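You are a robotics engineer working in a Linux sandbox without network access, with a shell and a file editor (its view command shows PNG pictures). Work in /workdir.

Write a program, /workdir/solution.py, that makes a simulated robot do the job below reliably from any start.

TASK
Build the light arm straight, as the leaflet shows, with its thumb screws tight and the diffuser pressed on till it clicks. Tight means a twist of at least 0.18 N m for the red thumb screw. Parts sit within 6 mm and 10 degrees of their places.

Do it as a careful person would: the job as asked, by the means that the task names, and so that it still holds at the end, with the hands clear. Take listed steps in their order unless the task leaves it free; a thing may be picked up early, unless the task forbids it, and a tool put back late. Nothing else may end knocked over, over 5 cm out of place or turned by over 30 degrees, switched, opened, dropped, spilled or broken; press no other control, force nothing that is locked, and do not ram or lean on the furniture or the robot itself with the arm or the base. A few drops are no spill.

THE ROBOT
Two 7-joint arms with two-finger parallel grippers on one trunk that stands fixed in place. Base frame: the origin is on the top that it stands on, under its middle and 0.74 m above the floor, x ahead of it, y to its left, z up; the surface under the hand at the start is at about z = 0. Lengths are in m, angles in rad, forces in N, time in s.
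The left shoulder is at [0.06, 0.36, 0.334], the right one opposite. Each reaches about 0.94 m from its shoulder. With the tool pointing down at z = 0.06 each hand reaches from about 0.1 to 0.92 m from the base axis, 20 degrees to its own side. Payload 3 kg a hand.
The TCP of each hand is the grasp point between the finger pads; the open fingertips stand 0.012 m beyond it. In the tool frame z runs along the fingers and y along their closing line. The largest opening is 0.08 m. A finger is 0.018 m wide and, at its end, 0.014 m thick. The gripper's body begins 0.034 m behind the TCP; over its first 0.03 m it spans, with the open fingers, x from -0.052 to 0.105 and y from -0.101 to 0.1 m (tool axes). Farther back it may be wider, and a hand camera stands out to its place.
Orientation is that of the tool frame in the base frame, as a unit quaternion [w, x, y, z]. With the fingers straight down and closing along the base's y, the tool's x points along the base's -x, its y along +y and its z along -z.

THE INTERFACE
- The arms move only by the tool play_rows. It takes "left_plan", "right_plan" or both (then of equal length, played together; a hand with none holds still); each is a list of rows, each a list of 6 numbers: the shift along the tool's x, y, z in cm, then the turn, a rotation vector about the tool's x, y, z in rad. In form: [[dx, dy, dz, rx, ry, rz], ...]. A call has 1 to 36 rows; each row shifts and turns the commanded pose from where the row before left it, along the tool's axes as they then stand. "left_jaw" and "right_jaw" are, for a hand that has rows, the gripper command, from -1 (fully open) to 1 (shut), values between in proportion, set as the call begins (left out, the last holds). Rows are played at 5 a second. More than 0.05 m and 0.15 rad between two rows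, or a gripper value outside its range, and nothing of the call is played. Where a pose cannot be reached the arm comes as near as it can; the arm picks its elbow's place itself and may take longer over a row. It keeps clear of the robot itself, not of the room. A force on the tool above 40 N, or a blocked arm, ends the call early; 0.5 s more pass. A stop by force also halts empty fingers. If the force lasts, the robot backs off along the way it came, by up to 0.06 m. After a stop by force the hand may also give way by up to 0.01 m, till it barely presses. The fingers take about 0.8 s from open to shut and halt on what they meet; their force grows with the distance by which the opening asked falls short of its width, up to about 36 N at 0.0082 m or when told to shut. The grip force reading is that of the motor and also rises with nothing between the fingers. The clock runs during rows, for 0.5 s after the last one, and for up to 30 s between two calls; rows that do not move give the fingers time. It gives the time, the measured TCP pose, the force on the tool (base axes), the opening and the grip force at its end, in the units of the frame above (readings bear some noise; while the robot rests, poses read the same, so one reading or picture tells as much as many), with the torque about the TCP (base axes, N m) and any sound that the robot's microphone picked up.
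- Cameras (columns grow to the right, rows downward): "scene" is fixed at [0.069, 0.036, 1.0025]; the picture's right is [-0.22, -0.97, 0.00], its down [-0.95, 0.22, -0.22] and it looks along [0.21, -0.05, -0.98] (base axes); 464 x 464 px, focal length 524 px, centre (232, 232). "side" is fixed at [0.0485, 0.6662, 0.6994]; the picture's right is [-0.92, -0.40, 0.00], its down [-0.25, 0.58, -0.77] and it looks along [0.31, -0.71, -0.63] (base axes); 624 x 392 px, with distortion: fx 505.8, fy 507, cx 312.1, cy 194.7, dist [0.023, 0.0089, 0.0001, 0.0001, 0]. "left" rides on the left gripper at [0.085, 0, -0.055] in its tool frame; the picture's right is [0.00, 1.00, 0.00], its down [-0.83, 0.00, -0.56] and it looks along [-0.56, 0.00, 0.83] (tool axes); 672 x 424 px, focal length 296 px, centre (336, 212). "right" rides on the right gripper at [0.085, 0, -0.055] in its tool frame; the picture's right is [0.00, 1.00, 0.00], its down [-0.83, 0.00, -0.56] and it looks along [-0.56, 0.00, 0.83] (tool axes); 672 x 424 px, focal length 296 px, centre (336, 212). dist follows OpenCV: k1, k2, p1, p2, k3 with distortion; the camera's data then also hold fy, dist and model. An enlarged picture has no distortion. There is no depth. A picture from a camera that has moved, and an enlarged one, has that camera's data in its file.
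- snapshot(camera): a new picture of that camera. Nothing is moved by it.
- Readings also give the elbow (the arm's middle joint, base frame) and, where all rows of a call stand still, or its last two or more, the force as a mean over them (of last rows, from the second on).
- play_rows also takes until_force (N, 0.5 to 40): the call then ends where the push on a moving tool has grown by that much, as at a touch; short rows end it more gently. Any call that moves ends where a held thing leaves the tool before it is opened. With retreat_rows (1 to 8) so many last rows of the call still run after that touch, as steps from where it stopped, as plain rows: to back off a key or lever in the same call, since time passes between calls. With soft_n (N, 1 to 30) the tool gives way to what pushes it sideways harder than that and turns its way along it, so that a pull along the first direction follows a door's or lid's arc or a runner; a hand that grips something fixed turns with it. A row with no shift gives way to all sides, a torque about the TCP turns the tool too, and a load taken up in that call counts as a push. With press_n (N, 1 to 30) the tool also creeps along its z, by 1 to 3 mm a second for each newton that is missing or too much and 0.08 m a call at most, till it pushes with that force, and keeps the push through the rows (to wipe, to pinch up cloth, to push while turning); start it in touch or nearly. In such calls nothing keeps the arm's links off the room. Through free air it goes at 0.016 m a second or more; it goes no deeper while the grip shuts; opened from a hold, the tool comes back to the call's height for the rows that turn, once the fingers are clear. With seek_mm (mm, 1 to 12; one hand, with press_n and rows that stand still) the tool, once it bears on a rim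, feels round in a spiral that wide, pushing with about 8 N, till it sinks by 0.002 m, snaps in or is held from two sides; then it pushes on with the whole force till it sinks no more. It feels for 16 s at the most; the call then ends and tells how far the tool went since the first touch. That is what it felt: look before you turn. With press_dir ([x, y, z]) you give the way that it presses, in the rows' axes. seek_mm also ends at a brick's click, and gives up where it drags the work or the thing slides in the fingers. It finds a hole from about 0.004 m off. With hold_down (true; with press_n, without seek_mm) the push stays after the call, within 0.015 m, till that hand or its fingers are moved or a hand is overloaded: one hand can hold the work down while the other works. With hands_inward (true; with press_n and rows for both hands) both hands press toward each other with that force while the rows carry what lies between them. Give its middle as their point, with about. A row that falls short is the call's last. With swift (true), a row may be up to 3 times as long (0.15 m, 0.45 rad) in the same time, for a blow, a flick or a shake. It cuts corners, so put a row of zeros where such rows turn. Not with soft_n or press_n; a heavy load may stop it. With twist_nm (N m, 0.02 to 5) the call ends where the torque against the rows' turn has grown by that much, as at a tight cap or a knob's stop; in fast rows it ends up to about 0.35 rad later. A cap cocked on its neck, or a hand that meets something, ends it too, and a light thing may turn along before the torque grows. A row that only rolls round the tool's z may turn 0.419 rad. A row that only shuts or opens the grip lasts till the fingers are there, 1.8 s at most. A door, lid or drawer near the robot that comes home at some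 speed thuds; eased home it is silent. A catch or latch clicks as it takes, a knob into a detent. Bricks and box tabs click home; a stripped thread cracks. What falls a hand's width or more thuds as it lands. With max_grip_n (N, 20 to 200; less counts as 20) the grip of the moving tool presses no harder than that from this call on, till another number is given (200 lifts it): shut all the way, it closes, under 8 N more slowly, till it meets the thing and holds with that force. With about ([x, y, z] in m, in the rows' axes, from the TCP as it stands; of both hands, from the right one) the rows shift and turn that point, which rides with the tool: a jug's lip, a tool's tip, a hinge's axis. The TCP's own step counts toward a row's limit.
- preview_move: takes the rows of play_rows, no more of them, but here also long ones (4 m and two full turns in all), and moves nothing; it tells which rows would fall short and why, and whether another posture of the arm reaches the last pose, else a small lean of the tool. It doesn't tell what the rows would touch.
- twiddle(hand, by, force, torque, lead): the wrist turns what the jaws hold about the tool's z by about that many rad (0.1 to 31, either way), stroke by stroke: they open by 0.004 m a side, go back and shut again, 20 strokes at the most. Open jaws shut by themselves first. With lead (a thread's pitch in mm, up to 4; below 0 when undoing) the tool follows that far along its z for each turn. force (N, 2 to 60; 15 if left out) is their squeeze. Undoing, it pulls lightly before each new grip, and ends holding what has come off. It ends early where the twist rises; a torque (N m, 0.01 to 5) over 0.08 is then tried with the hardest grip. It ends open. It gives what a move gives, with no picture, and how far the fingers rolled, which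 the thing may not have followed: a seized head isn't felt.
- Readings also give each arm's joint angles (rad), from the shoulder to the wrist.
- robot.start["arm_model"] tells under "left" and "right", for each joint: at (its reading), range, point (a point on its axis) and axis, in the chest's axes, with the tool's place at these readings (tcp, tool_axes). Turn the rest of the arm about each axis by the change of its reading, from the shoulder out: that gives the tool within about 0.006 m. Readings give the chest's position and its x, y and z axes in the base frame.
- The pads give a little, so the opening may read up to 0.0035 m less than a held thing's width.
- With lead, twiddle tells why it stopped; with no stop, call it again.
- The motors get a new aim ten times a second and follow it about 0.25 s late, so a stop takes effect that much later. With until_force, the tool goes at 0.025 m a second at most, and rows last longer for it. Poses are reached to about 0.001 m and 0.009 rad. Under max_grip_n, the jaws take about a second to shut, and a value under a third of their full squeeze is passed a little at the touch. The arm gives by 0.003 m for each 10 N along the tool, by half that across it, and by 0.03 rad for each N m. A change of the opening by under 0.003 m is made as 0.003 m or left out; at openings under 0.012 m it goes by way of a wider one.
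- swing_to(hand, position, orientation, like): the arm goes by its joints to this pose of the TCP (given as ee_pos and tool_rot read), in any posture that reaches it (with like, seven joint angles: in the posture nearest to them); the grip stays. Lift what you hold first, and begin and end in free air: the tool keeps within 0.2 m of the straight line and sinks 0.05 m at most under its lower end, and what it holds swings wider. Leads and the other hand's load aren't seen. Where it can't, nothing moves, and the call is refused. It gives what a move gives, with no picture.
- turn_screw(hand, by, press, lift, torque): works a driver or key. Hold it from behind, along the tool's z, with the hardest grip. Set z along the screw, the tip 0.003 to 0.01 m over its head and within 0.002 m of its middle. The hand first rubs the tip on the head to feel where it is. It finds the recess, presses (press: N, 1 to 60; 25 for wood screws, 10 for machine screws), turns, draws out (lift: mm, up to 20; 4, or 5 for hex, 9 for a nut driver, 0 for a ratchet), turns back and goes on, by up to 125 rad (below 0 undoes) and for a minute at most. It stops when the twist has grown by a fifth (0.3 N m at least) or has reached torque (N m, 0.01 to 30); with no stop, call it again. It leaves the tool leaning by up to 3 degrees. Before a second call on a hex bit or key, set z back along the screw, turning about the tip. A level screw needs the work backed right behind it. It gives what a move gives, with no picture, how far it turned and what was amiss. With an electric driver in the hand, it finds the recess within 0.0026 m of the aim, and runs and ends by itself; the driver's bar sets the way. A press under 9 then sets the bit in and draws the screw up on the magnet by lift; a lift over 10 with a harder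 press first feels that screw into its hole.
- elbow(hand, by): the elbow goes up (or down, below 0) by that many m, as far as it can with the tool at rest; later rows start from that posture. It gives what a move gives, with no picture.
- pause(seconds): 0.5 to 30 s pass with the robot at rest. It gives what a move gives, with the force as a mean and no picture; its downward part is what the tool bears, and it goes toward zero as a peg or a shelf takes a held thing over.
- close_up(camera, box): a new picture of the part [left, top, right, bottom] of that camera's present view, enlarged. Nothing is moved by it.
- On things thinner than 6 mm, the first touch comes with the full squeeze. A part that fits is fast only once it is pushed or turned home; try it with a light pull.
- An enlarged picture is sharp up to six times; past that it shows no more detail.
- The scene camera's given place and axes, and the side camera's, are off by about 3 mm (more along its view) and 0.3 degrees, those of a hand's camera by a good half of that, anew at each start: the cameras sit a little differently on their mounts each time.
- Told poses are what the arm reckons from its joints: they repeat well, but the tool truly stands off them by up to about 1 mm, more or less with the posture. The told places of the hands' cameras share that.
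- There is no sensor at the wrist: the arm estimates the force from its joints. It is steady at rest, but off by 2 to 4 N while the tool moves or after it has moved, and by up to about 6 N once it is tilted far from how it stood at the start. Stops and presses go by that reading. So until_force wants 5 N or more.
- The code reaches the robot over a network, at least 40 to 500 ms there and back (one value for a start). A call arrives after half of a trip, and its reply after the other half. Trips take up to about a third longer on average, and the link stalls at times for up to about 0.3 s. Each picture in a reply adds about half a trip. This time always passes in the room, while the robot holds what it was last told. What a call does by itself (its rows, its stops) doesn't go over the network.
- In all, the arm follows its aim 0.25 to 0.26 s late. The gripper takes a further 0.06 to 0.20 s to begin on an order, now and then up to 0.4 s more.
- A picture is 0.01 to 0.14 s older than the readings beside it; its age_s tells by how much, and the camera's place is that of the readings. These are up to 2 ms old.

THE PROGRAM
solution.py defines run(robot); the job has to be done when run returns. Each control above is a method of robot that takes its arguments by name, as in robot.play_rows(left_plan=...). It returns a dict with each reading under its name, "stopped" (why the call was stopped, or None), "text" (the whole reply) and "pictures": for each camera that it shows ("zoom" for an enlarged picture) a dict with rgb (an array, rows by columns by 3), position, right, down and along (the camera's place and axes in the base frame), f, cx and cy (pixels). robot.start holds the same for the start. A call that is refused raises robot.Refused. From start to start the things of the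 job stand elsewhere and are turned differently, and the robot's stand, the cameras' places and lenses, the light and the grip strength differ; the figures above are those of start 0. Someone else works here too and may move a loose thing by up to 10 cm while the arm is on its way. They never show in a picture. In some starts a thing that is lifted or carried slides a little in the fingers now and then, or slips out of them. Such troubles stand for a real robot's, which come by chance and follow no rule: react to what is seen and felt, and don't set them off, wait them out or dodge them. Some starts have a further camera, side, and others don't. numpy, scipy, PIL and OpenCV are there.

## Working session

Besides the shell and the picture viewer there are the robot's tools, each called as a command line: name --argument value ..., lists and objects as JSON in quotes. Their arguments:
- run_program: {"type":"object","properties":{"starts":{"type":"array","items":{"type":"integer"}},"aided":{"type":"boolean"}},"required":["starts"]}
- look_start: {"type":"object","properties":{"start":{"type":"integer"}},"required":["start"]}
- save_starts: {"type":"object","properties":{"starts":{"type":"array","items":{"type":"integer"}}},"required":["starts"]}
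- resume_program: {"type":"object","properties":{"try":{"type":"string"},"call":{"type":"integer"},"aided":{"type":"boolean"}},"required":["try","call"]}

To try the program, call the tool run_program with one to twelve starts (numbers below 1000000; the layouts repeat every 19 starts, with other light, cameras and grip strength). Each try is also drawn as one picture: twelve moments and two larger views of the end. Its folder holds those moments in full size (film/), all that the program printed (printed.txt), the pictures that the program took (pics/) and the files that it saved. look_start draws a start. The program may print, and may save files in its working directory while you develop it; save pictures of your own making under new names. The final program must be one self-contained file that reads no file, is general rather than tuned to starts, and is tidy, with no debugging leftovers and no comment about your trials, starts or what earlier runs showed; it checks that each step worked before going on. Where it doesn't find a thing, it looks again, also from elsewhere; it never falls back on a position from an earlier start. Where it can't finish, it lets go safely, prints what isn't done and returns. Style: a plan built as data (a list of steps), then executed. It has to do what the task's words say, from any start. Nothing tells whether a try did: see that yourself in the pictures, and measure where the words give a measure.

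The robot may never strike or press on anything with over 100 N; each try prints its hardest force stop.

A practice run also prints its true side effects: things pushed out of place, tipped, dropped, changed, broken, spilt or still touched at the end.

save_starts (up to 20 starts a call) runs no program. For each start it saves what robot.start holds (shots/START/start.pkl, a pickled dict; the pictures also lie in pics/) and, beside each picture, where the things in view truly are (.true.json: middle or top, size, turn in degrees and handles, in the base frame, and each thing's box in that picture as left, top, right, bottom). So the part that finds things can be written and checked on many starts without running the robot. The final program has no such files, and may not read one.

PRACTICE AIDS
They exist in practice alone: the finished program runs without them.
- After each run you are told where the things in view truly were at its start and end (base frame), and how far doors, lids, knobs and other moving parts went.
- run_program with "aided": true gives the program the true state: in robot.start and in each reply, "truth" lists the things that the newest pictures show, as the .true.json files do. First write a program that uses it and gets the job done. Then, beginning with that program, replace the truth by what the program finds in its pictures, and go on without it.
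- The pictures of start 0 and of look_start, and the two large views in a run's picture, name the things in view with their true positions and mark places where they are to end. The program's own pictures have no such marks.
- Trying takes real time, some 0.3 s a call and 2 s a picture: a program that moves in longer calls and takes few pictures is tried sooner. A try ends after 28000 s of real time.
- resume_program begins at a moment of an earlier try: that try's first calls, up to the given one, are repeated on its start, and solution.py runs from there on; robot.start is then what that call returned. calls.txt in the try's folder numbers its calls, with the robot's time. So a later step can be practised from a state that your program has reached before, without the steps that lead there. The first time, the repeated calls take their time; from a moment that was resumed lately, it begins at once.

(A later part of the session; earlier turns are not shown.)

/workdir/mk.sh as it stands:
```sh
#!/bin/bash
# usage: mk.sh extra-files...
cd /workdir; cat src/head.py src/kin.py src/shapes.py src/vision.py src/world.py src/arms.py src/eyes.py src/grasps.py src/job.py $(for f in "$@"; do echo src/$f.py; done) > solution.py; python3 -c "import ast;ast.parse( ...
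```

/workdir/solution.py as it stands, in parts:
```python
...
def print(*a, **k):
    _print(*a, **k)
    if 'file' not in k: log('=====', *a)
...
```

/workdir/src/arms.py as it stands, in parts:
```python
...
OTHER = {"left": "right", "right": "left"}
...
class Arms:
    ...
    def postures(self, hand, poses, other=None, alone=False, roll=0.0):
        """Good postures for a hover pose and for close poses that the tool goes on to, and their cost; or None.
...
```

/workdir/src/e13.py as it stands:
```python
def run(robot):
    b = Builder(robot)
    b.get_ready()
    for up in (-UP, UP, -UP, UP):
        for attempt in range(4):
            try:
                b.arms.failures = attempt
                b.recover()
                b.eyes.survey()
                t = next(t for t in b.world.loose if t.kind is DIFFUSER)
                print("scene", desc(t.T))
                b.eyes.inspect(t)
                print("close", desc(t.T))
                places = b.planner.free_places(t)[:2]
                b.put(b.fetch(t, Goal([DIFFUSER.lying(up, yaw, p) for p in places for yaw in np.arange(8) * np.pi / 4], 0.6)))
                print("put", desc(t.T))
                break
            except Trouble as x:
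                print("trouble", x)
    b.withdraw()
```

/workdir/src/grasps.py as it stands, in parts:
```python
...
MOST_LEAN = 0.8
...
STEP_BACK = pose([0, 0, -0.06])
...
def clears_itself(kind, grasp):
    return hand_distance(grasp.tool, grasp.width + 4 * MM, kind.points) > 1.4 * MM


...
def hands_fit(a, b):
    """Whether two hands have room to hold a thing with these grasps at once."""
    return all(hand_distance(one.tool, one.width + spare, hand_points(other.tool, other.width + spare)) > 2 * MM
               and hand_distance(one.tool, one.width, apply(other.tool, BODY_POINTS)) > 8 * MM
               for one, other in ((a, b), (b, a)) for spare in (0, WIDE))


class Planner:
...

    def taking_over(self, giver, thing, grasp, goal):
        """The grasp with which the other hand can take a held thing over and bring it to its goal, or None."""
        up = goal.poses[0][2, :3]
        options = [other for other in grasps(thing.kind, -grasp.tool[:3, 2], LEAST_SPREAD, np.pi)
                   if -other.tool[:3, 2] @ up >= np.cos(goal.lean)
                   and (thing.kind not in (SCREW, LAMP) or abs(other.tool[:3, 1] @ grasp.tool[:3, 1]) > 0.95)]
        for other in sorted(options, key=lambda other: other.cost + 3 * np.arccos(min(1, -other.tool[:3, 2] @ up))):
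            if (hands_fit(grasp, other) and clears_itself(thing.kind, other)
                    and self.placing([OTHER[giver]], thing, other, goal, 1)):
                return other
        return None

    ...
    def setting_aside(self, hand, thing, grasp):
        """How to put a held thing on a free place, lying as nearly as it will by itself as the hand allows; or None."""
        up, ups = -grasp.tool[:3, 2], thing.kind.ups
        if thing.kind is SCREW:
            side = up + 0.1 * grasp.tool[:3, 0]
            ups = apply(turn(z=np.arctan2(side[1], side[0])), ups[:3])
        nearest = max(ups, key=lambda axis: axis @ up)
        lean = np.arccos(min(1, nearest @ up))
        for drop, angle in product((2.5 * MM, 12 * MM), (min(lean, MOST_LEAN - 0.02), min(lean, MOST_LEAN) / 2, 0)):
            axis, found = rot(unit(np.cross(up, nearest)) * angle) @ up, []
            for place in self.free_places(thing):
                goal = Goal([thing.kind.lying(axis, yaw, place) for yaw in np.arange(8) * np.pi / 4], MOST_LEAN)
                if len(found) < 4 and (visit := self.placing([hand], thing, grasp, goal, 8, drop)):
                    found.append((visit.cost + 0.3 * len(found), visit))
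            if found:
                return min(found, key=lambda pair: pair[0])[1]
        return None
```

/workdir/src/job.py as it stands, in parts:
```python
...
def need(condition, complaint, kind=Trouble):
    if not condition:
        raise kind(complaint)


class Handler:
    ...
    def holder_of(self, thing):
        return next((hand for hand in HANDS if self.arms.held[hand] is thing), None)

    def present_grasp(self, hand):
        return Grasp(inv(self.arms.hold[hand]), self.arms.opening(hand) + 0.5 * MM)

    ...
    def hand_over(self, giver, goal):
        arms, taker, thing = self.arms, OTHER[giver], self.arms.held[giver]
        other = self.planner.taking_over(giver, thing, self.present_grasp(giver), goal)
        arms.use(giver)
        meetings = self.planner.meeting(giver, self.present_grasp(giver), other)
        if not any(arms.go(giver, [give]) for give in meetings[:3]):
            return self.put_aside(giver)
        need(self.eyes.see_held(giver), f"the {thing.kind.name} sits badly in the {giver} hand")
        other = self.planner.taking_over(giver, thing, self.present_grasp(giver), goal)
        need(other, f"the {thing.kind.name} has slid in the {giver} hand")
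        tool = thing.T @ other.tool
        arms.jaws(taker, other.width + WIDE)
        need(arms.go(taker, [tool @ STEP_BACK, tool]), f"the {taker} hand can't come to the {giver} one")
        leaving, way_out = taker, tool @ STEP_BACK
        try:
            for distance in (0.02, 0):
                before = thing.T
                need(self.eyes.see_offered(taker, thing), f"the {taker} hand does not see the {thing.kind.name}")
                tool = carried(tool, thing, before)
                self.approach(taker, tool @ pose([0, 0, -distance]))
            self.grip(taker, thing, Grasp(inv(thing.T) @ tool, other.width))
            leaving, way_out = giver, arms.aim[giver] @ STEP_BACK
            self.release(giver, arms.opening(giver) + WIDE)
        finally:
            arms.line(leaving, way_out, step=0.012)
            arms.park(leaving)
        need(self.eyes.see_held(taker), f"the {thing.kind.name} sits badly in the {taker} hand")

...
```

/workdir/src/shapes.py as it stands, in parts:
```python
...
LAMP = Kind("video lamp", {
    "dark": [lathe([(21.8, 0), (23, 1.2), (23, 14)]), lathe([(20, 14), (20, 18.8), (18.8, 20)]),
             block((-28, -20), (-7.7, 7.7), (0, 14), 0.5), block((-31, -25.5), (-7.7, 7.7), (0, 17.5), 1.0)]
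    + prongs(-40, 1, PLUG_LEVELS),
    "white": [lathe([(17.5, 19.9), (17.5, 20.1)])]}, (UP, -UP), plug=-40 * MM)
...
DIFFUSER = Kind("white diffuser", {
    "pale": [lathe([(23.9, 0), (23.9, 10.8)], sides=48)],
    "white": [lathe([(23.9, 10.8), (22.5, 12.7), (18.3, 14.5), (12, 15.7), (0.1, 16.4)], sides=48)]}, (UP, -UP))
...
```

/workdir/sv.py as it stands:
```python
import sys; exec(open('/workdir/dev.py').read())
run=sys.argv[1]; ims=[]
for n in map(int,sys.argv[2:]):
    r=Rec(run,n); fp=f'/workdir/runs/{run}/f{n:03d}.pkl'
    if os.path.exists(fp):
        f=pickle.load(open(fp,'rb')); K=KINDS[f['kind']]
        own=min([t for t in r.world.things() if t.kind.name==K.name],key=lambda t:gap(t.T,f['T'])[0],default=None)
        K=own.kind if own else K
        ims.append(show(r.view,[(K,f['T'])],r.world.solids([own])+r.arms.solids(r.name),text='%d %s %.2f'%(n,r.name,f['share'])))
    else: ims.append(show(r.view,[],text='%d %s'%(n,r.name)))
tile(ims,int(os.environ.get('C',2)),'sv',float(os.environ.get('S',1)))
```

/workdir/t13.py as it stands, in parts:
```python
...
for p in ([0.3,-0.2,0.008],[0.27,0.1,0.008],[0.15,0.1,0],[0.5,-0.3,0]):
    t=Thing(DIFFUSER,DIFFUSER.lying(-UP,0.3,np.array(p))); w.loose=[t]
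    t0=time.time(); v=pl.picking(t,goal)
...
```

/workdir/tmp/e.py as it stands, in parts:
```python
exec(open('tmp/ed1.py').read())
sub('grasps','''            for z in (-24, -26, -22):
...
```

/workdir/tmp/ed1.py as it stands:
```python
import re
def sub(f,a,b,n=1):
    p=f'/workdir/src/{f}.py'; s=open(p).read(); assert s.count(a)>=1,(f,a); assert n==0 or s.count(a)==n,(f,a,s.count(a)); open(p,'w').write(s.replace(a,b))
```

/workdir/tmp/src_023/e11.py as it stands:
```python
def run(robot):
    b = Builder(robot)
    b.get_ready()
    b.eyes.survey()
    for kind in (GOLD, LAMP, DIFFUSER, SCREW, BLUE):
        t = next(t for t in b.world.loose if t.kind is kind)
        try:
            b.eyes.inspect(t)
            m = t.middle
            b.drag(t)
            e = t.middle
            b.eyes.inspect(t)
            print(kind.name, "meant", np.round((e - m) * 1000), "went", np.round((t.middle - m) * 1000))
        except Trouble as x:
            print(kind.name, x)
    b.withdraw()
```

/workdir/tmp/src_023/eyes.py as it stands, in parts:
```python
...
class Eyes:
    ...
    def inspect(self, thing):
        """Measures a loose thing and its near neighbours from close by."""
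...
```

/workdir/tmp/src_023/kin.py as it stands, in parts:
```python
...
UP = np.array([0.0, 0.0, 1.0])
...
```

```bash
cd /workdir && python3 - <<'EOF'
exec(open('tmp/ed1.py').read())
sub('grasps','''    def taking_over(self, giver, thing, grasp, goal):
        """The grasp with which the other hand can take a held thing over and bring it to its goal, or None."""
''','''    def taking_over(self, giver, thing, grasp, goal, offered=False):
        """The grasp with which the other hand can take a held thing over and bring it to its goal, or None.

        A thing that is already offered has to be within that hand's reach where it is.
        """
''')
sub('grasps','''            if (hands_fit(grasp, other) and clears_itself(thing.kind, other)
''','''            way_in = [thing.T @ other.tool @ STEP_BACK, thing.T @ other.tool]
            if (hands_fit(grasp, other) and clears_itself(thing.kind, other)
                    and (not offered or self.arms.postures(OTHER[giver], way_in))
''')
sub('job','''        other = self.planner.taking_over(giver, thing, self.present_grasp(giver), goal)
        need(other,''','''        other = self.planner.taking_over(giver, thing, self.present_grasp(giver), goal, offered=True)
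        need(other,''')
sub('e13','''                b.eyes.inspect(t)
''','''                b.holder_of(t) or b.eyes.inspect(t)
''')
sub('e13','''    for up in (-UP, UP, -UP, UP):''','''    for kind, up in [(k, u) for k in (DIFFUSER, LAMP, DIFFUSER) for u in (-UP, UP)]:''')
sub('e13','''t.kind is DIFFUSER''','''t.kind is kind''')
sub('e13','''DIFFUSER.lying''','''kind.lying''')
sub('e13''',''', 0.6)))''',''', 0.6 if kind is DIFFUSER else MOST_LEAN)))''')
EOF
./mk.sh debug e13; python3 sv.py 025_start6 $(grep -B1 "^OFFERED\|^HELD" runs/025_start6/log.txt | grep -o "view [0-9]*" | cut -d' ' -f2 | head -12 | tr '\n' ' ') 2>&1 | tail -3; grep "^OFFERED\|^HELD" runs/025_start6/log.txt | cut -c1-200
```

```text
2199 solution.py
HELD True white diffuser share 0.67 (1) [ 321.82 -206.38  102.55] yaw -0.07 up [-0.002  0.234  0.972] moved [ 1.03 -1.3   0.63] 1.1deg hold [ 0.23  1.48 12.89] axis [-0.155 -0.004 -0.988] [0.1s cpu]
HELD True white diffuser share 0.85 (1) [344.75  -6.39 150.36] yaw 176.85 up [ 0.499  0.862 -0.086] moved [ 0.64 -1.13  0.86] 0.4deg hold [ 1.23  0.82 13.94] axis [-0.161 -0.003 -0.987] [0.1s cpu]
OFFERED True white diffuser share 0.87 (1) [343.91  -6.74 147.99] yaw 176.79 up [ 0.499  0.862 -0.085] moved [-0.72 -0.35 -2.37] 0.2deg [0.1s cpu]
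OFFERED True white diffuser share 0.92 (1) [343.62  -6.64 147.93] yaw 176.92 up [ 0.498  0.863 -0.089] moved [-0.33  0.09 -0.09] 0.4deg [0.1s cpu]
HELD True white diffuser share 0.93 (1) [343.71  -6.66 147.74] yaw 177.00 up [ 0.497  0.863 -0.092] moved [ 0.56  0.16 -0.16] 0.2deg hold [0.45 0.41 2.77] axis [-0.004  0.001  1.   ] [0.1s cpu]
HELD True white diffuser share 0.92 (1) [254.56  74.11 111.56] yaw -0.08 up [ 0.004 -0.003 -1.   ] moved [-0.52 -1.1  -0.78] 0.2deg hold [1.68 0.37 3.54] axis [-0.006 -0.003  1.   ] [0.1s cpu]
HELD True white diffuser share 0.94 (1) [305.14  83.49 112.77] yaw -0.30 up [-0.005  0.001 -1.   ] moved [0.24 0.2  0.47] 0.2deg hold [ 0.28 -0.15  2.13] axis [-0.001 -0.002  1.   ] [0.1s cpu]
HELD True white diffuser share 0.75 (1) [344.    -5.61 217.12] yaw 121.69 up [-0.952  0.156  0.264] moved [-0.85 -0.06 -1.38] 1.7deg hold [1.33 0.69 1.67] axis [ 0.03  -0.002  1.   ] [0.1s cpu]
OFFERED True white diffuser share 0.73 (1) [344.94  -6.05 218.43] yaw 119.87 up [-0.947  0.153  0.283] moved [ 0.9  -0.48  1.46] 1.2deg [0.1s cpu]
OFFERED True white diffuser share 0.79 (1) [344.78  -6.17 218.17] yaw 119.49 up [-0.944  0.156  0.289] moved [-0.12 -0.14 -0.21] 0.5deg [0.1s cpu]
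HELD True white diffuser share 0.70 (1) [343.49  -5.64 218.42] yaw 118.83 up [-0.945  0.154  0.29 ] moved [-0.9   0.46  0.62] 0.2deg hold [-0.52  0.89 13.18] axis [ 0.002 -0.001 -1.   ] [0.1s cpu]
HELD True white diffuser share 0.70 (1) [255.16 -75.32 101.58] yaw -90.13 up [ 0.004 -0.003  1.   ] moved [ 0.13 -0.29  0.27] 0.3deg hold [-0.81  0.74 12.92] axis [ 0.001  0.002 -1.   ] [0.1s cpu]
HELD True white diffuser share 0.86 (1) [256.07 -78.48 102.48] yaw -0.08 up [-0.002 -0.002  1.   ] moved [ 0.17 -1.46  0.98] 0.4deg hold [-0.32  1.46 12.82] axis [ 0.007 -0.001 -1.   ] [0.1s cpu]
HELD True white diffuser share 0.65 (1) [345.04  -5.61 218.82] yaw -136.66 up [0.912 0.284 0.296] moved [ 0.73 -1.04  0.15] 0.1deg hold [ 0.12  0.73 13.77] axis [ 0.007 -0.002 -1.   ] [0.1s cpu]
OFFERED True white diffuser share 0.83 (1) [345.67  -6.11 217.19] yaw -136.78 up [0.914 0.282 0.291] moved [ 0.71 -0.39 -1.77] 0.4deg [0.1s cpu]
OFFERED True white diffuser share 0.92 (1) [345.61  -6.01 216.83] yaw -136.63 up [0.914 0.281 0.293] moved [-0.04  0.   -0.25] 0.2deg [0.1s cpu]
HELD True white diffuser share 0.94 (1) [345.74  -5.62 216.79] yaw -136.37 up [0.913 0.28  0.298] moved [ 0.14 -0.11 -0.25] 0.2deg hold [ 0.12 -0.17  2.32] axis [-0.003  0.001  1.   ] [0.1s cpu]
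HELD True white diffuser share 0.77 (1) [254.92  76.51 110.86] yaw 135.03 up [-0.012 -0.028 -1.   ] moved [-0.37  1.33 -2.01] 1.8deg hold [-1.28  0.61  4.34] axis [0.029 0.001 1.   ] [0.1s cpu]
HELD True white diffuser share 0.95 (1) [253.99  75.26 112.55] yaw -0.70 up [-0.003  0.001 -1.   ] moved [ 0.61 -0.09  0.35] 0.3deg hold [0.61 0.02 2.25] axis [0.001 0.005 1.   ] [0.1s cpu]
HELD True white diffuser share 0.89 (1) [344.53  -6.38 220.61] yaw -81.51 up [-0.953 -0.042 -0.299] moved [-0.42 -0.84 -1.25] 0.2deg hold [2.05 0.46 1.82] axis [0.001 0.001 1.   ] [0.1s cpu]
OFFERED True white diffuser share 0.79 (1) [345.58  -5.83 221.98] yaw -81.86 up [-0.952 -0.038 -0.304] moved [0.99 0.53 1.33] 0.5deg [0.1s cpu]
OFFERED True white diffuser share 0.80 (1) [345.58  -6.   221.88] yaw -81.35 up [-0.951 -0.042 -0.305] moved [ 0.03 -0.17 -0.11] 0.3deg [0.1s cpu]
HELD True white diffuser share 0.77 (1) [345.81  -5.   222.3 ] yaw -80.55 up [-0.952 -0.047 -0.302] moved [0.46 0.85 0.82] 0.2deg hold [ 0.67  0.9  13.24] axis [ 0.002  0.002 -1.   ] [0.1s cpu]
HELD True white diffuser share 0.84 (1) [255.46 -75.88 101.93] yaw -134.93 up [-0.     0.003  1.   ] moved [ 0.6  -1.35  0.27] 0.3deg hold [-0.81  0.63 12.97] axis [ 0.005 -0.001 -1.   ] [0.1s cpu]
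```

View /workdir/tmp/sv.png

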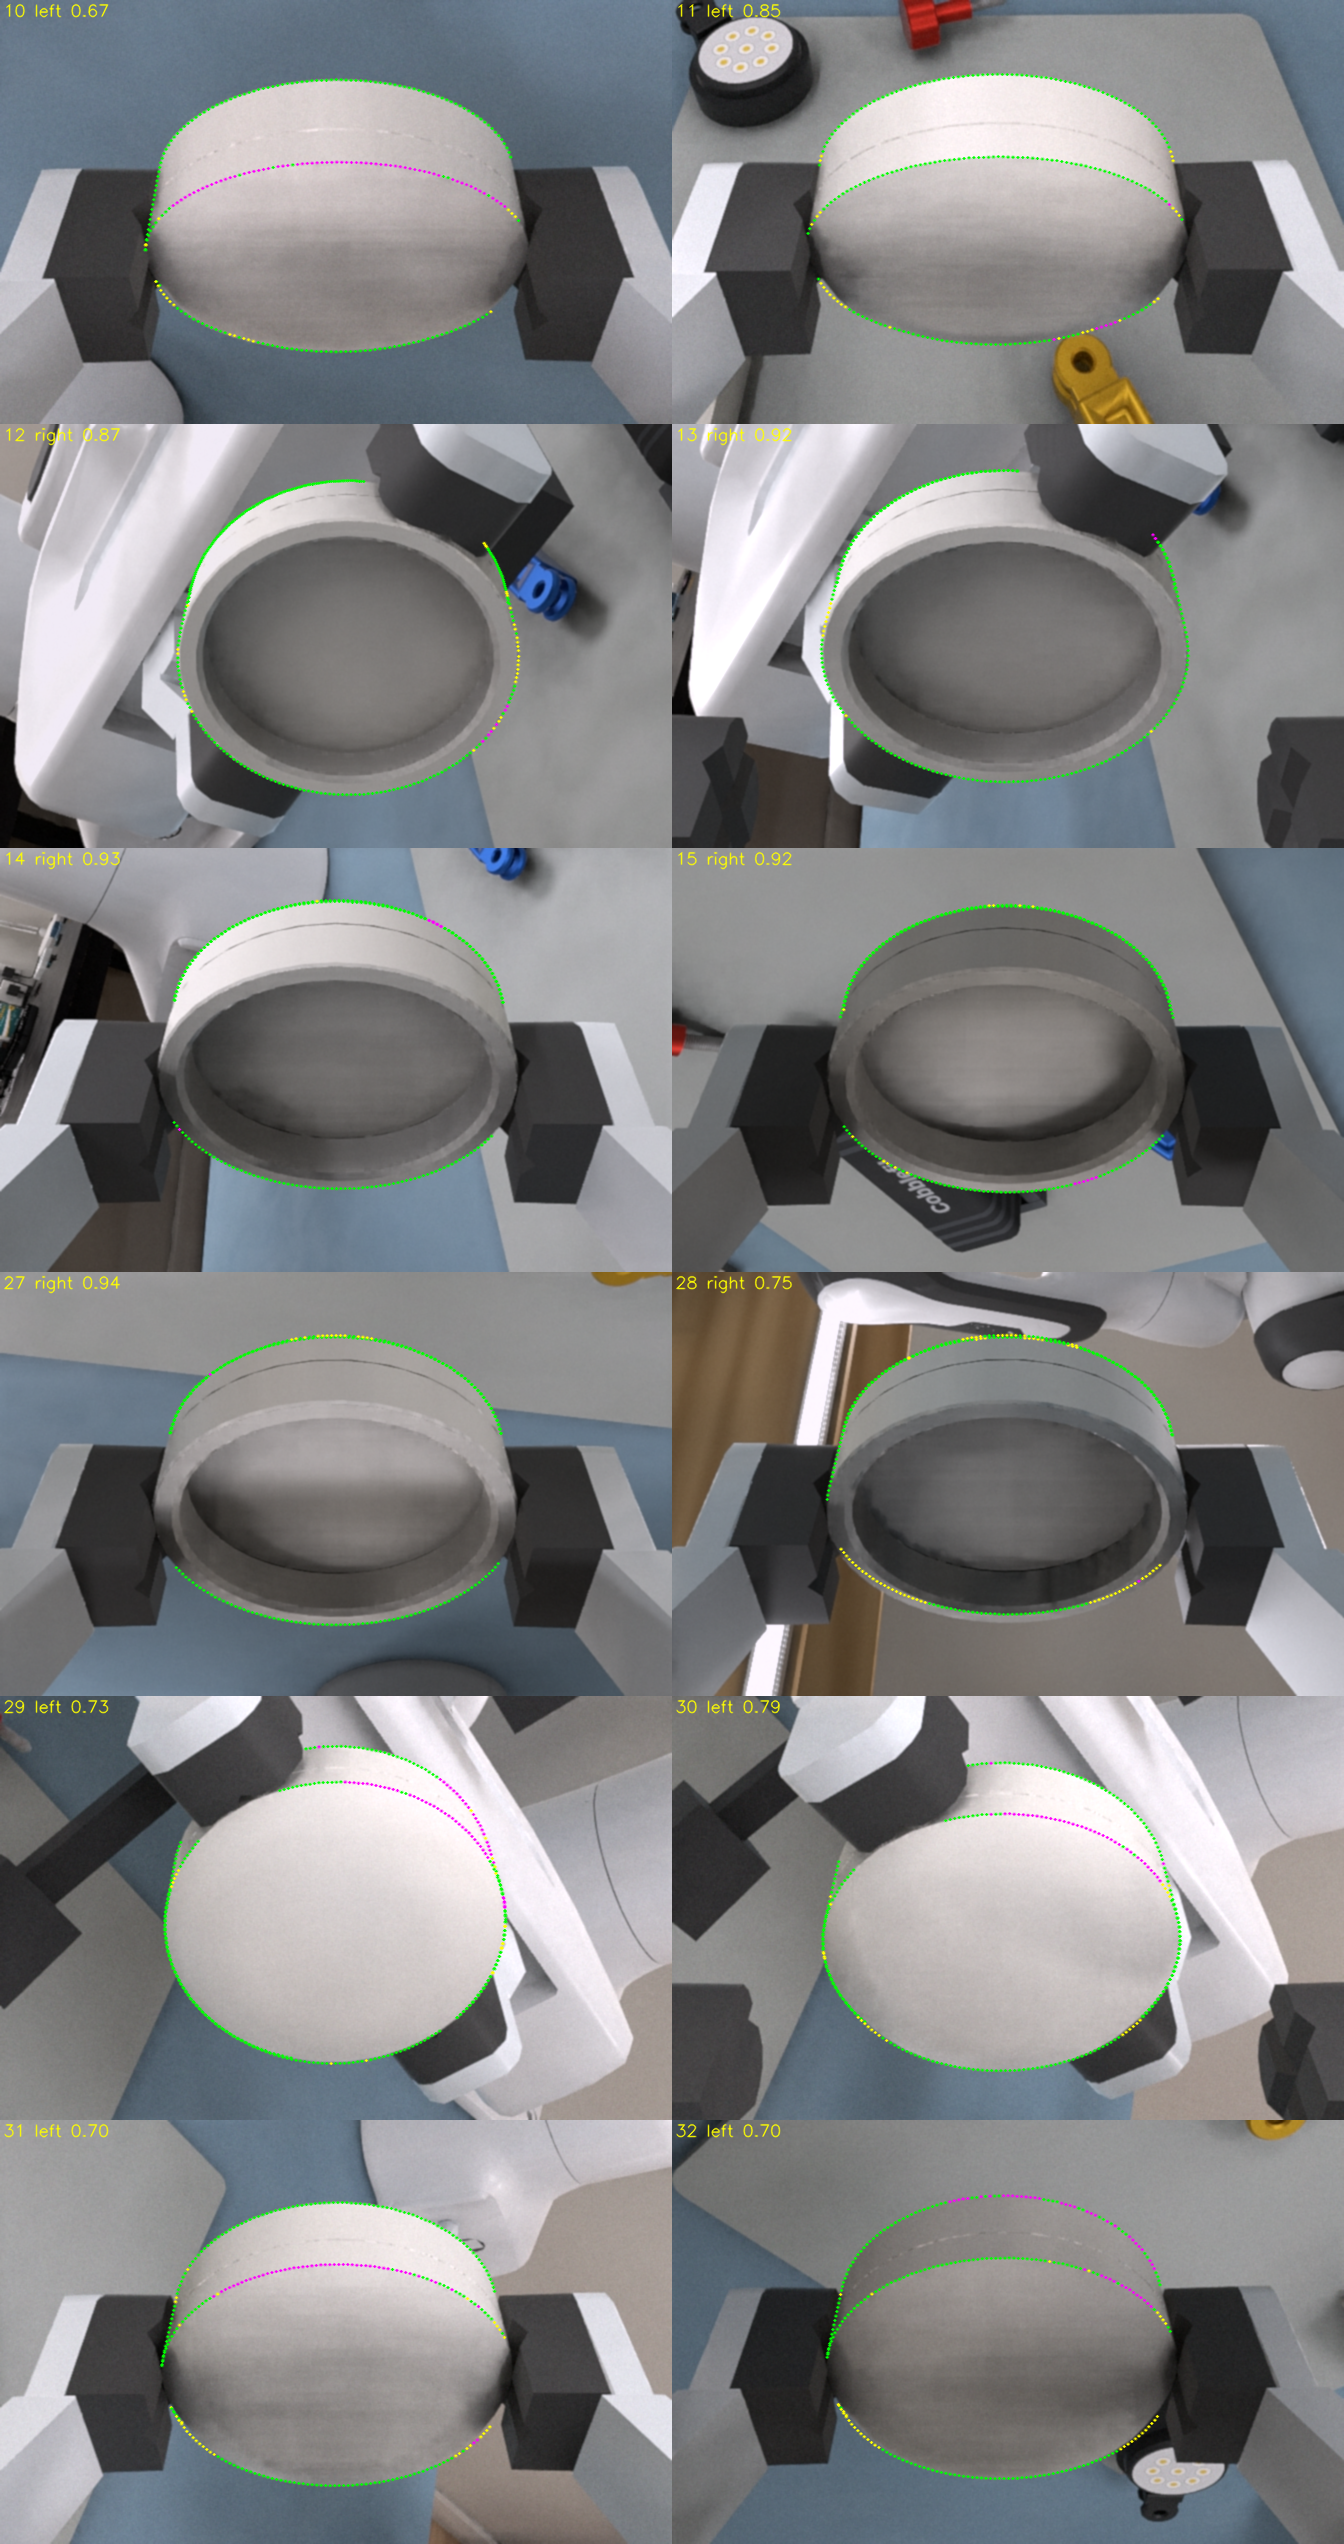

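run_program --starts '[0,1,8,11]'

```text
start 0: the program ran to its end; ended at 704 s after 318 calls; force stops 0; side effects: none; picture: runs/026_start0/film.png
truly, at the start (base frame, m): long blue arm middle [0.274, 0.22, 0.017], turned -30.0 degrees; short gold arm middle [0.283, -0.009, 0.017], turned 68.0 degrees; video lamp middle [0.238, 0.126, 0.018], turned 36.0 degrees; red thumb screw middle [0.42, 0.087, 0.021], turned 48.0 degrees; red thumb screw middle [0.509, -0.037, 0.013], turned -15.0 degrees; red thumb screw middle [0.263, -0.123, 0.021], turned -157.0 degrees; white diffuser middle [0.301, -0.199, 0.016], turned -71.0 degrees; light arm leaflet middle [0.628, 0.018, 0.133], turned -90.0 degrees; screw holder middle [0.433, -0.05, 0.019], turned -90.0 degrees; hand grip middle [0.365, 0.146, 0.019], turned -90.0 degrees
truly, at the end (base frame, m): long blue arm middle [0.274, 0.22, 0.017], turned -30.0 degrees; short gold arm middle [0.283, -0.009, 0.017], turned 68.0 degrees; video lamp middle [0.271, 0.121, 0.018], turned 135.0 degrees; red thumb screw middle [0.42, 0.087, 0.021], turned 48.0 degrees; red thumb screw middle [0.509, -0.037, 0.013], turned -15.0 degrees; red thumb screw middle [0.263, -0.123, 0.021], turned -157.0 degrees; white diffuser middle [0.302, -0.21, 0.016], turned -67.0 degrees; hand grip middle [0.365, 0.146, 0.019], turned -90.0 degrees
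scene [ 301.74 -198.5     7.99] yaw 5.00 up [-0.001  0.002  1.   ]
close [ 301.93 -200.85    7.82] yaw 0.42 up [0.002 0.001 1.   ]
put [ 300.67 -210.07   22.14] yaw 89.70 up [-0.002 -0.002 -1.   ]
scene [ 290.9  -211.81   28.1 ] yaw 4.75 up [ 0.348  0.128 -0.929]
close [ 292.82 -214.55   23.38] yaw 1.53 up [ 0.004 -0.001 -1.   ]
put [ 299.54 -210.34    8.57] yaw -135.18 up [-0.003 -0.001  1.   ]
scene [247.27 131.83   8.14] yaw 36.38 up [0.006 0.008 1.   ]
close [246.48 134.34   8.18] yaw 36.05 up [ 0.001 -0.001  1.   ]
put [ 366.46 -276.26   20.46] yaw 134.84 up [-0.004  0.    -1.   ]
scene [ 365.97 -274.73   20.02] yaw 135.59 up [ 0.001  0.    -1.   ]
close [ 366.71 -276.92   20.21] yaw 134.79 up [-0.002  0.004 -1.   ]
put [261.33 129.71   8.89] yaw 135.08 up [-0.001 -0.001  1.   ]
scene [ 300.38 -211.14    7.97] yaw -4.53 up [ 0. -0.  1.]
close [ 301.24 -213.11    7.75] yaw -6.27 up [0.002 0.002 1.   ]
put [ 301.02 -209.92   22.84] yaw 134.79 up [ 0.001  0.001 -1.   ]
scene [ 303.71 -207.77   28.01] yaw -1.45 up [ 0.136  0.334 -0.933]
close [ 305.23 -211.3    23.46] yaw -2.71 up [ 0.001 -0.001 -1.   ]
put [ 301.17 -210.08    8.03] yaw 0.04 up [-0.003 -0.003  1.   ]

start 1: the program ran to its end; ended at 616 s after 320 calls; force stops 0; side effects: none; picture: runs/026_start1/film.png
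truly, at the start (base frame, m): long blue arm middle [0.265, 0.077, 0.017], turned 138.0 degrees; short gold arm middle [0.283, -0.073, 0.017], turned 160.0 degrees; video lamp middle [0.459, -0.192, 0.018], turned 106.0 degrees; red thumb screw middle [0.455, 0.036, 0.013], turned 83.0 degrees; red thumb screw middle [0.39, -0.049, 0.02], turned -22.0 degrees; red thumb screw middle [0.447, -0.3, 0.009], turned -4.0 degrees; white diffuser middle [0.345, -0.136, 0.016], turned 102.0 degrees; light arm leaflet middle [0.616, 0.059, 0.133], turned -86.0 degrees; hand grip middle [0.365, 0.146, 0.019], turned -90.0 degrees; screw holder middle [0.433, -0.05, 0.019], turned -90.0 degrees; light arm board middle [0.345, 0.03, 0.008], turned -90.0 degrees
truly, at the end (base frame, m): long blue arm middle [0.265, 0.077, 0.017], turned 138.0 degrees; short gold arm middle [0.283, -0.073, 0.017], turned 160.0 degrees; video lamp middle [0.268, 0.183, 0.018], turned 135.0 degrees; red thumb screw middle [0.455, 0.036, 0.013], turned 83.0 degrees; red thumb screw middle [0.39, -0.049, 0.02], turned -22.0 degrees; red thumb screw middle [0.447, -0.3, 0.009], turned -4.0 degrees; white diffuser middle [0.256, 0.001, 0.016], turned -83.0 degrees; light arm leaflet middle [0.616, 0.059, 0.133], turned -86.0 degrees; hand grip middle [0.365, 0.146, 0.019], turned -90.0 degrees
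scene [ 344.68 -137.3     8.  ] yaw 1.43 up [ 0.001 -0.001  1.   ]
close [ 346.8  -136.65    7.98] yaw 0.50 up [0.001 0.002 1.   ]
put [254.9   -0.52  25.23] yaw -45.14 up [-0.004 -0.002 -1.   ]
scene [255.35  -2.38   7.99] yaw 0.70 up [0. 0. 1.]
close [257.97  -3.38  23.5 ] yaw 0.94 up [ 0. -0. -1.]
put [ 269.95 -150.13    8.84] yaw 179.86 up [-0.001 -0.001  1.   ]
scene [ 456.68 -181.8     8.33] yaw 105.48 up [-0.014 -0.01   1.   ]
close [ 458.3  -180.71    8.59] yaw 106.23 up [ 0.002 -0.009  1.   ]
put [270.11 168.05  27.61] yaw -90.26 up [-0.    -0.001 -1.   ]
scene [270.66 167.77  28.03] yaw -90.08 up [-0. -0. -1.]
close [269.28 166.03  27.84] yaw -89.98 up [-0.    -0.002 -1.   ]
put [261.32 188.11   9.13] yaw 135.09 up [-0.001 -0.     1.   ]
scene [ 266.99 -151.19    7.99] yaw 2.26 up [ 0.    -0.001  1.   ]
close [ 269.44 -150.69    8.03] yaw 3.35 up [0.002 0.001 1.   ]
put [254.87   0.46  24.45] yaw -0.11 up [-0.002  0.    -1.   ]
scene [254.92  -1.21   7.99] yaw 2.06 up [0. 0. 1.]
close [257.26  -2.17  23.53] yaw 1.45 up [ 0.  0. -1.]
put [254.53  -0.71   8.55] yaw -45.02 up [-0.002  0.     1.   ]

start 8: the program ran to its end; ended at 472 s after 320 calls; force stops 0; side effects: none; picture: runs/026_start8/film.png
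truly, at the start (base frame, m): long blue arm middle [0.2, 0.198, 0.009], turned -85.0 degrees; short gold arm middle [0.334, -0.068, 0.017], turned 161.0 degrees; video lamp middle [0.2, -0.262, 0.014], turned 26.0 degrees; red thumb screw middle [0.432, -0.011, 0.017], turned -139.0 degrees; red thumb screw middle [0.433, -0.15, 0.036], turned -90.0 degrees; red thumb screw middle [0.382, -0.33, 0.013], turned -1.0 degrees; white diffuser middle [0.265, -0.345, 0.015], turned 6.0 degrees; light arm leaflet middle [0.615, -0.076, 0.133], turned -86.0 degrees; hand grip middle [0.365, 0.046, 0.019], turned -90.0 degrees; screw holder middle [0.433, -0.15, 0.019], turned -90.0 degrees; light arm board middle [0.345, -0.07, 0.008], turned -90.0 degrees
truly, at the end (base frame, m): long blue arm middle [0.2, 0.198, 0.009], turned -85.0 degrees; short gold arm middle [0.334, -0.068, 0.017], turned 161.0 degrees; video lamp middle [0.268, -0.138, 0.018], turned -135.0 degrees; red thumb screw middle [0.432, -0.011, 0.017], turned -139.0 degrees; red thumb screw middle [0.433, -0.15, 0.036], turned -90.0 degrees; red thumb screw middle [0.382, -0.33, 0.013], turned -1.0 degrees; white diffuser middle [0.27, 0.014, 0.016], turned 135.0 degrees; light arm leaflet middle [0.615, -0.076, 0.133], turned -86.0 degrees; screw holder middle [0.433, -0.15, 0.019], turned -90.0 degrees
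scene [ 264.36 -344.08    8.03] yaw 0.94 up [0.004 0.206 0.979]
close [ 265.72 -342.13    6.86] yaw 1.11 up [0.004 0.297 0.955]
put [270.19  60.46  24.04] yaw -0.12 up [-0.     0.002 -1.   ]
scene [269.21  58.79  27.93] yaw -8.58 up [ 0.274 -0.191 -0.942]
close [269.99  60.59  23.98] yaw 0.62 up [-0.001 -0.003 -1.   ]
put [270.09  15.01   8.46] yaw -44.76 up [-0.001  0.003  1.   ]
scene [ 212.1  -258.41    5.87] yaw 25.75 up [ 0.128 -0.094  0.987]
close [ 213.53 -255.86    6.1 ] yaw 26.38 up [ 0.173 -0.076  0.982]
put [270.14 106.62  28.76] yaw -89.89 up [ 0.001  0.    -1.   ]
scene [271.15 106.63  28.04] yaw -89.78 up [ 0.  0. -1.]
close [270.2  106.76  28.87] yaw -89.60 up [-0.    -0.001 -1.   ]
put [ 260.98 -144.77    9.45] yaw -135.11 up [ 0.006 -0.001  1.   ]
scene [268.22  13.57   8.  ] yaw -1.15 up [-0.001 -0.001  1.   ]
close [267.25  13.37   8.12] yaw -0.97 up [-0.001  0.001  1.   ]
put [269.94  14.45  23.91] yaw 134.95 up [-0.    -0.001 -1.   ]
scene [269.98  14.12  24.29] yaw -0.92 up [-0.001  0.003 -1.   ]
close [268.49  13.08  23.96] yaw -1.91 up [-0.002 -0.001 -1.   ]
put [269.78  15.09   8.07] yaw -45.05 up [-0.003  0.001  1.   ]

start 11: the program ran to its end; ended at 689 s after 415 calls; force stops 0; side effects: none; picture: runs/026_start11/film.png
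truly, at the start (base frame, m): long blue arm middle [0.194, 0.07, 0.017], turned 10.0 degrees; short gold arm middle [0.274, -0.04, 0.017], turned -76.0 degrees; video lamp middle [0.254, -0.27, 0.01], turned 8.0 degrees; red thumb screw middle [0.395, 0.151, 0.017], turned 83.0 degrees; red thumb screw middle [0.459, 0.01, 0.009], turned -8.0 degrees; red thumb screw middle [0.159, -0.192, 0.009], turned -28.0 degrees; white diffuser middle [0.313, -0.184, 0.016], turned -61.0 degrees; light arm leaflet middle [0.571, 0.043, 0.133], turned -87.0 degrees; screw holder middle [0.383, -0.05, 0.019], turned -90.0 degrees; hand grip middle [0.315, 0.146, 0.019], turned -90.0 degrees; light arm board middle [0.295, 0.03, 0.008], turned -90.0 degrees
truly, at the end (base frame, m): long blue arm middle [0.194, 0.07, 0.017], turned 10.0 degrees; short gold arm middle [0.274, -0.04, 0.017], turned -76.0 degrees; video lamp middle [0.328, -0.285, 0.01], turned 179.0 degrees; red thumb screw middle [0.395, 0.151, 0.017], turned 83.0 degrees; red thumb screw middle [0.459, 0.01, 0.009], turned -8.0 degrees; red thumb screw middle [0.159, -0.192, 0.009], turned -28.0 degrees; white diffuser middle [0.257, -0.21, 0.016], turned 121.0 degrees; light arm leaflet middle [0.571, 0.043, 0.133], turned -87.0 degrees
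scene [ 311.53 -182.54    8.02] yaw 4.83 up [-0.002 -0.001  1.   ]
close [ 311.18 -182.33    7.27] yaw 6.08 up [0.002 0.002 1.   ]
put [255.01 270.33  24.32] yaw 44.97 up [-0.     0.001 -1.   ]
scene [254.35 268.65  27.6 ] yaw -0.63 up [-0.212  0.274 -0.938]
close [257.25 267.68  23.27] yaw -0.74 up [-0.    -0.001 -1.   ]
put [ 225.65 -119.79    8.15] yaw 90.20 up [-0.     0.001  1.   ]
scene [ 264.67 -266.46    0.  ] yaw 38.33 up [0. 0. 1.]
close [ 264.08 -267.08   -0.06] yaw 7.80 up [-0.001  0.003  1.   ]
trouble the video lamp has slid in the left hand
scene [504.93 390.1  328.98] yaw 178.56 up [-0.001  0.006  1.   ]
close [504.93 390.1  328.98] yaw 178.56 up [-0.001  0.006  1.   ]
put [ 342.18 -285.02   22.78] yaw -0.11 up [ 0.005 -0.001 -1.   ]
scene [ 340.81 -285.27   20.09] yaw 0.15 up [-0. -0. -1.]
close [ 340.46 -285.04   19.82] yaw 0.37 up [-0.002 -0.004 -1.   ]
put [ 316.44 -284.69   -0.66] yaw 179.66 up [ 0.005 -0.003  1.   ]
scene [ 226.4  -119.48    8.02] yaw -0.90 up [-0.002 -0.001  1.   ]
close [ 225.88 -119.18    7.28] yaw 1.48 up [0.002 0.002 1.   ]
put [ 225.06 -119.91   23.37] yaw -44.78 up [-0.001 -0.005 -1.   ]
scene [ 223.41 -119.8    24.29] yaw 4.69 up [-0.003  0.001 -1.   ]
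close [ 222.44 -119.44   22.9 ] yaw 2.64 up [ 0.002 -0.001 -1.   ]
put [ 254.91 -209.38    8.05] yaw 89.84 up [-0.003  0.002  1.   ]
```

```bash
cd /workdir && ./mk.sh && awk '{ if (length($0)>125) print length($0)": "FNR }' solution.py | wc -l; awk '{ if (length($0)>120) c++ } END {print c}' solution.py; awk '{ if (length($0)>125) print FNR": "$0 }' solution.py; python3 -m pyflakes solution.py 2>&1 | head; python3 - <<'EOF'
import ast,re,collections
s=open('/workdir/solution.py').read(); t=ast.parse(s)
words=collections.Counter(re.findall(r'[A-Za-z_]\w*',s))
names=set()
for n in ast.walk(t):
    if isinstance(n,(ast.FunctionDef,ast.ClassDef)): names.add(n.name)
    if isinstance(n,ast.Name) and isinstance(n.ctx,ast.Store): names.add(n.id)
    if isinstance(n,ast.arg): names.add(n.arg)
    if isinstance(n,ast.alias): names.add(n.asname or n.name)
    if isinstance(n,ast.Attribute) and isinstance(n.ctx,ast.Store): names.add(n.attr)
print([n for n in names if words[n]<2])
for f in ast.walk(t):
    if isinstance(f,ast.FunctionDef):
        st={n.id for n in ast.walk(f) if isinstance(n,ast.Name) and isinstance(n.ctx,ast.Store)}|{a.arg for a in f.args.args}
        ld={n.id for n in ast.walk(f) if isinstance(n,ast.Name) and isinstance(n.ctx,ast.Load)}
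        if st-ld-{'_','self'}: print(f.name,st-ld-{'_','self'})
EOF
grep -n "#" solution.py
```

```text
2090 solution.py
14
37
361:         covers += [block((-11, 11), (s * (y - 2), s * (y + 2)), (-8, 13)), block((-10, 10), (s * (y + 7.5), s * (y + 16)), (-14, -6))]
799:         return any(thing.distance(P).min() < 2 * MM for thing in [self.holder] + self.built) and bool(self.altitude(P) > 4 * MM)
821:         free = [best_fit(view, kind, [T], *terms) for T in [T for total, _, T in guesses if total > 0.6 * most] + list(known)]
1014:         """Whether a swing from posture a to b stays clear. Near the ends of the whole way it may come as close as they do."""
1018:         astray = np.linalg.norm(P - P[0] - np.clip((P - P[0]) @ along, 0, np.linalg.norm(P[-1] - P[0]))[:, None] * along, axis=1)
1349:             T, share = max((T, share + 0.1), best_fit(view, thing.kind, slides(thing.T, tool), *terms), key=lambda pair: pair[1])
1422:     """Where a thing can be pinched: middle (mm), closing line, width (mm), how far past the TCP the middle lies (mm), cost."""
1464:     return min(hand_distance(moved(tool, height * way_up(tool)), opening, thing.points) for height in np.arange(0, 25, 4) * MM)
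1505:                 return [Visit(hand, tool, grasp.width + spare, cost + 0.5 * found[1] + self.arms.whim(), grasp) for hand in hands
1624:         free = np.minimum(cKDTree(others[:, :2]).query(P[:, :2])[0], cKDTree(line[:, :2]).query(P[:, :2])[0] - 0.025) - radius
1626:         merit = np.minimum(free, 0.04) - 0.07 * np.linalg.norm(P - [0.29, 0, 0], axis=1) - 0.3 * np.maximum(0.25 - P[:, 0], 0)
1724:             if not within(gap(tool, visit.tool), 8 * MM, 0.13) or min(self.planner.room(tool, visit.opening, [thing])) < 0.5 * MM:
1728:             self.grip(hand, thing, Grasp(inv(thing.T) @ carried(before @ visit.grasp.tool, thing, before), visit.grasp.width))
1823:         part = min(parts, key=lambda thing: thing.distance(line).min() + 0.1 * self.arms.whim() - bool(self.holder_of(thing)))
python3.13: No module named pyflakes
[]
20:# ---------------------------------------------------------------- geometry
89:# ---------------------------------------------------------------- kinematics
90:# The left arm is the mirror image of the right one.
165:# ---------------------------------------------------------------- shapes (given in mm)
308:# Arms: origin under the middle, x toward the fork with the nut. Lamp: under its middle, x away from its prongs.
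309:# Grip: under its hinge hole, x along the finished light arm. Screw: on top of its knob, z up when it stands.
331:# The leaflet: origin at the middle of its lower edge, x away from the robot.
386:# Balls that cover the arm: link (8 is the tool), radius, first and last centre, number.
423:# ---------------------------------------------------------------- seeing
709:# ---------------------------------------------------------------- what is where
714:DIFFUSER_FLIP = pose([0, 0, 10.8 * MM]) @ turn(x=np.pi)  # Turns it over within the same outline.
853:# ---------------------------------------------------------------- moving
1136:# ---------------------------------------------------------------- looking
1368:# ---------------------------------------------------------------- grasps
1653:# ---------------------------------------------------------------- handling
1836:# ---------------------------------------------------------------- the job
```

```bash
cd /workdir && for f in kin shapes vision world arms eyes grasps job; do awk -v f=$f '{ if (length($0)>120) print f":"FNR": "$0 }' src/$f.py; done
```

```text
shapes:199:         covers += [block((-11, 11), (s * (y - 2), s * (y + 2)), (-8, 13)), block((-10, 10), (s * (y + 7.5), s * (y + 16)), (-14, -6))]
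vision:202:     """The best of the fits from several guesses. The round things are also tried with their lobes or free prongs turned."""
vision:211:     grid = np.stack(np.meshgrid(np.arange(-0.1, 0.9, cell), np.arange(-0.6, 0.6, cell), [0], indexing="ij"), -1)[:, :, 0]
world:93:         return any(thing.distance(P).min() < 2 * MM for thing in [self.holder] + self.built) and bool(self.altitude(P) > 4 * MM)
world:115:         free = [best_fit(view, kind, [T], *terms) for T in [T for total, _, T in guesses if total > 0.6 * most] + list(known)]
arms:112:         gaps = [box_distance(C, (-0.25, -0.08, 0), (0.03, 0.08, 1.4)), box_distance(C, (0, -0.035, 0), (0.08, 0.035, 0.104)),
arms:116:             gaps += [C[..., 2] - CLUTTER_TOP + 0.012, self.world.leaflet.distance(C), far - C[..., 0], C[..., 1] - right,
arms:164:         """Whether a swing from posture a to b stays clear. Near the ends of the whole way it may come as close as they do."""
arms:168:         astray = np.linalg.norm(P - P[0] - np.clip((P - P[0]) @ along, 0, np.linalg.norm(P[-1] - P[0]))[:, None] * along, axis=1)
arms:171:         needed = np.min([np.minimum(0.025, room - 0.003 + 0.04 * np.linalg.norm(Q - q, axis=1)) for q, room in ends], axis=0)
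arms:173:         return all((self.clearance(hand, Q[k::4], other) > needed[k::4]).all() for k in (2, 0, 1, 3)[:len(Q)] if k < len(Q))
arms:199:         """Has the robot swing the arm to posture q, which has the tool at T. False if it refuses even in short stretches."""
arms:202:             reply = self.call("swing_to", hand=hand, position=T[:3, 3].tolist(), orientation=[w, x, y, z], like=q.tolist())
arms:230:             if self.swing(hand, *first) or self.swing(hand, self.parked[hand], PARKED[hand]) and self.swing(hand, *first):
arms:253:         """Comes to T anew till the tool reads T. The arm passes over small steps, so each try starts a little way off."""
eyes:89:             foot = find_plate(view, (0.06, 0.42), plate[0, 3] + np.array([0.15, 0.3]), np.radians(np.arange(-12, 13, 2)))
eyes:107:                 T, share = fit(view, GRIP, T, self.hiders(hand, grip), reach, (0.02, 0.02, 0.5 * MM), (0.002, 0.002, 0.1))
eyes:213:         terms = self.arms.solids(hand), 4 * MM, (4 * MM, MM, 4 * MM), (0.02, 0.2, 0.3 if spindle else 0.02), axes[:3, :3]
eyes:216:             T, share = max((T, share + 0.1), best_fit(view, thing.kind, slides(thing.T, tool), *terms), key=lambda pair: pair[1])
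grasps:57:     """Where a thing can be pinched: middle (mm), closing line, width (mm), how far past the TCP the middle lies (mm), cost."""
grasps:99:     return min(hand_distance(moved(tool, height * way_up(tool)), opening, thing.points) for height in np.arange(0, 25, 4) * MM)
grasps:140:                 return [Visit(hand, tool, grasp.width + spare, cost + 0.5 * found[1] + self.arms.whim(), grasp) for hand in hands
grasps:185:         return [replace(visit, cost=visit.cost + (1.5 * MM / spare) ** 2) for visit in self.visits(HANDS, tool, grasp, thing)
grasps:233:                     options += [(visit.cost - gain, visit, length * way) for visit in self.visits(HANDS, tool, shut, thing)
grasps:240:         downs = [unit(a + b)] if a @ b > -0.875 else [side * unit(np.cross(grasp.tool[:3, 1], a - b)) for side in (1, -1)]
grasps:259:         free = np.minimum(cKDTree(others[:, :2]).query(P[:, :2])[0], cKDTree(line[:, :2]).query(P[:, :2])[0] - 0.025) - radius
grasps:261:         merit = np.minimum(free, 0.04) - 0.07 * np.linalg.norm(P - [0.29, 0, 0], axis=1) - 0.3 * np.maximum(0.25 - P[:, 0], 0)
job:74:             if not within(gap(tool, visit.tool), 8 * MM, 0.13) or min(self.planner.room(tool, visit.opening, [thing])) < 0.5 * MM:
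job:78:             self.grip(hand, thing, Grasp(inv(thing.T) @ carried(before @ visit.grasp.tool, thing, before), visit.grasp.width))
job:94:             need(self.eyes.refit(hand, thing, tilt=(0.05, 0.05, 0.1)), f"the {thing.kind.name} is no longer where it was")
job:106:             tool = visit.tool @ inv(self.arms.tool(hand)) @ inv(carried(np.eye(4), thing, before)) @ self.arms.tool(hand)
job:167:         """Looks round, moves what is in the way of these poses of a part and of the hand, and returns the part to use."""
job:173:         part = min(parts, key=lambda thing: thing.distance(line).min() + 0.1 * self.arms.whim() - bool(self.holder_of(thing)))
job:255:             need(self.measure(SLIDER, part, 4 * MM, (0.004, 0.004, 0.1)), f"the {kind.name} does not lie before the joint")
job:266:         need(self.measure(SLIDER, part) and self.measure(SLIDER, base) and within(self.misfit(base, part), 2 * MM, 0.02),
job:328:             need(self.eyes.refit(hand, screw, 5 * MM, (0.03, 0.03, 0.3)), f"the {kind.name} is not in the joint", Undone)
job:374:             need(self.eyes.refit(hand, diffuser, 3 * MM, (0.05, 0.05, 0.03)), f"the {kind.name} is not on the lamp", Undone)
```

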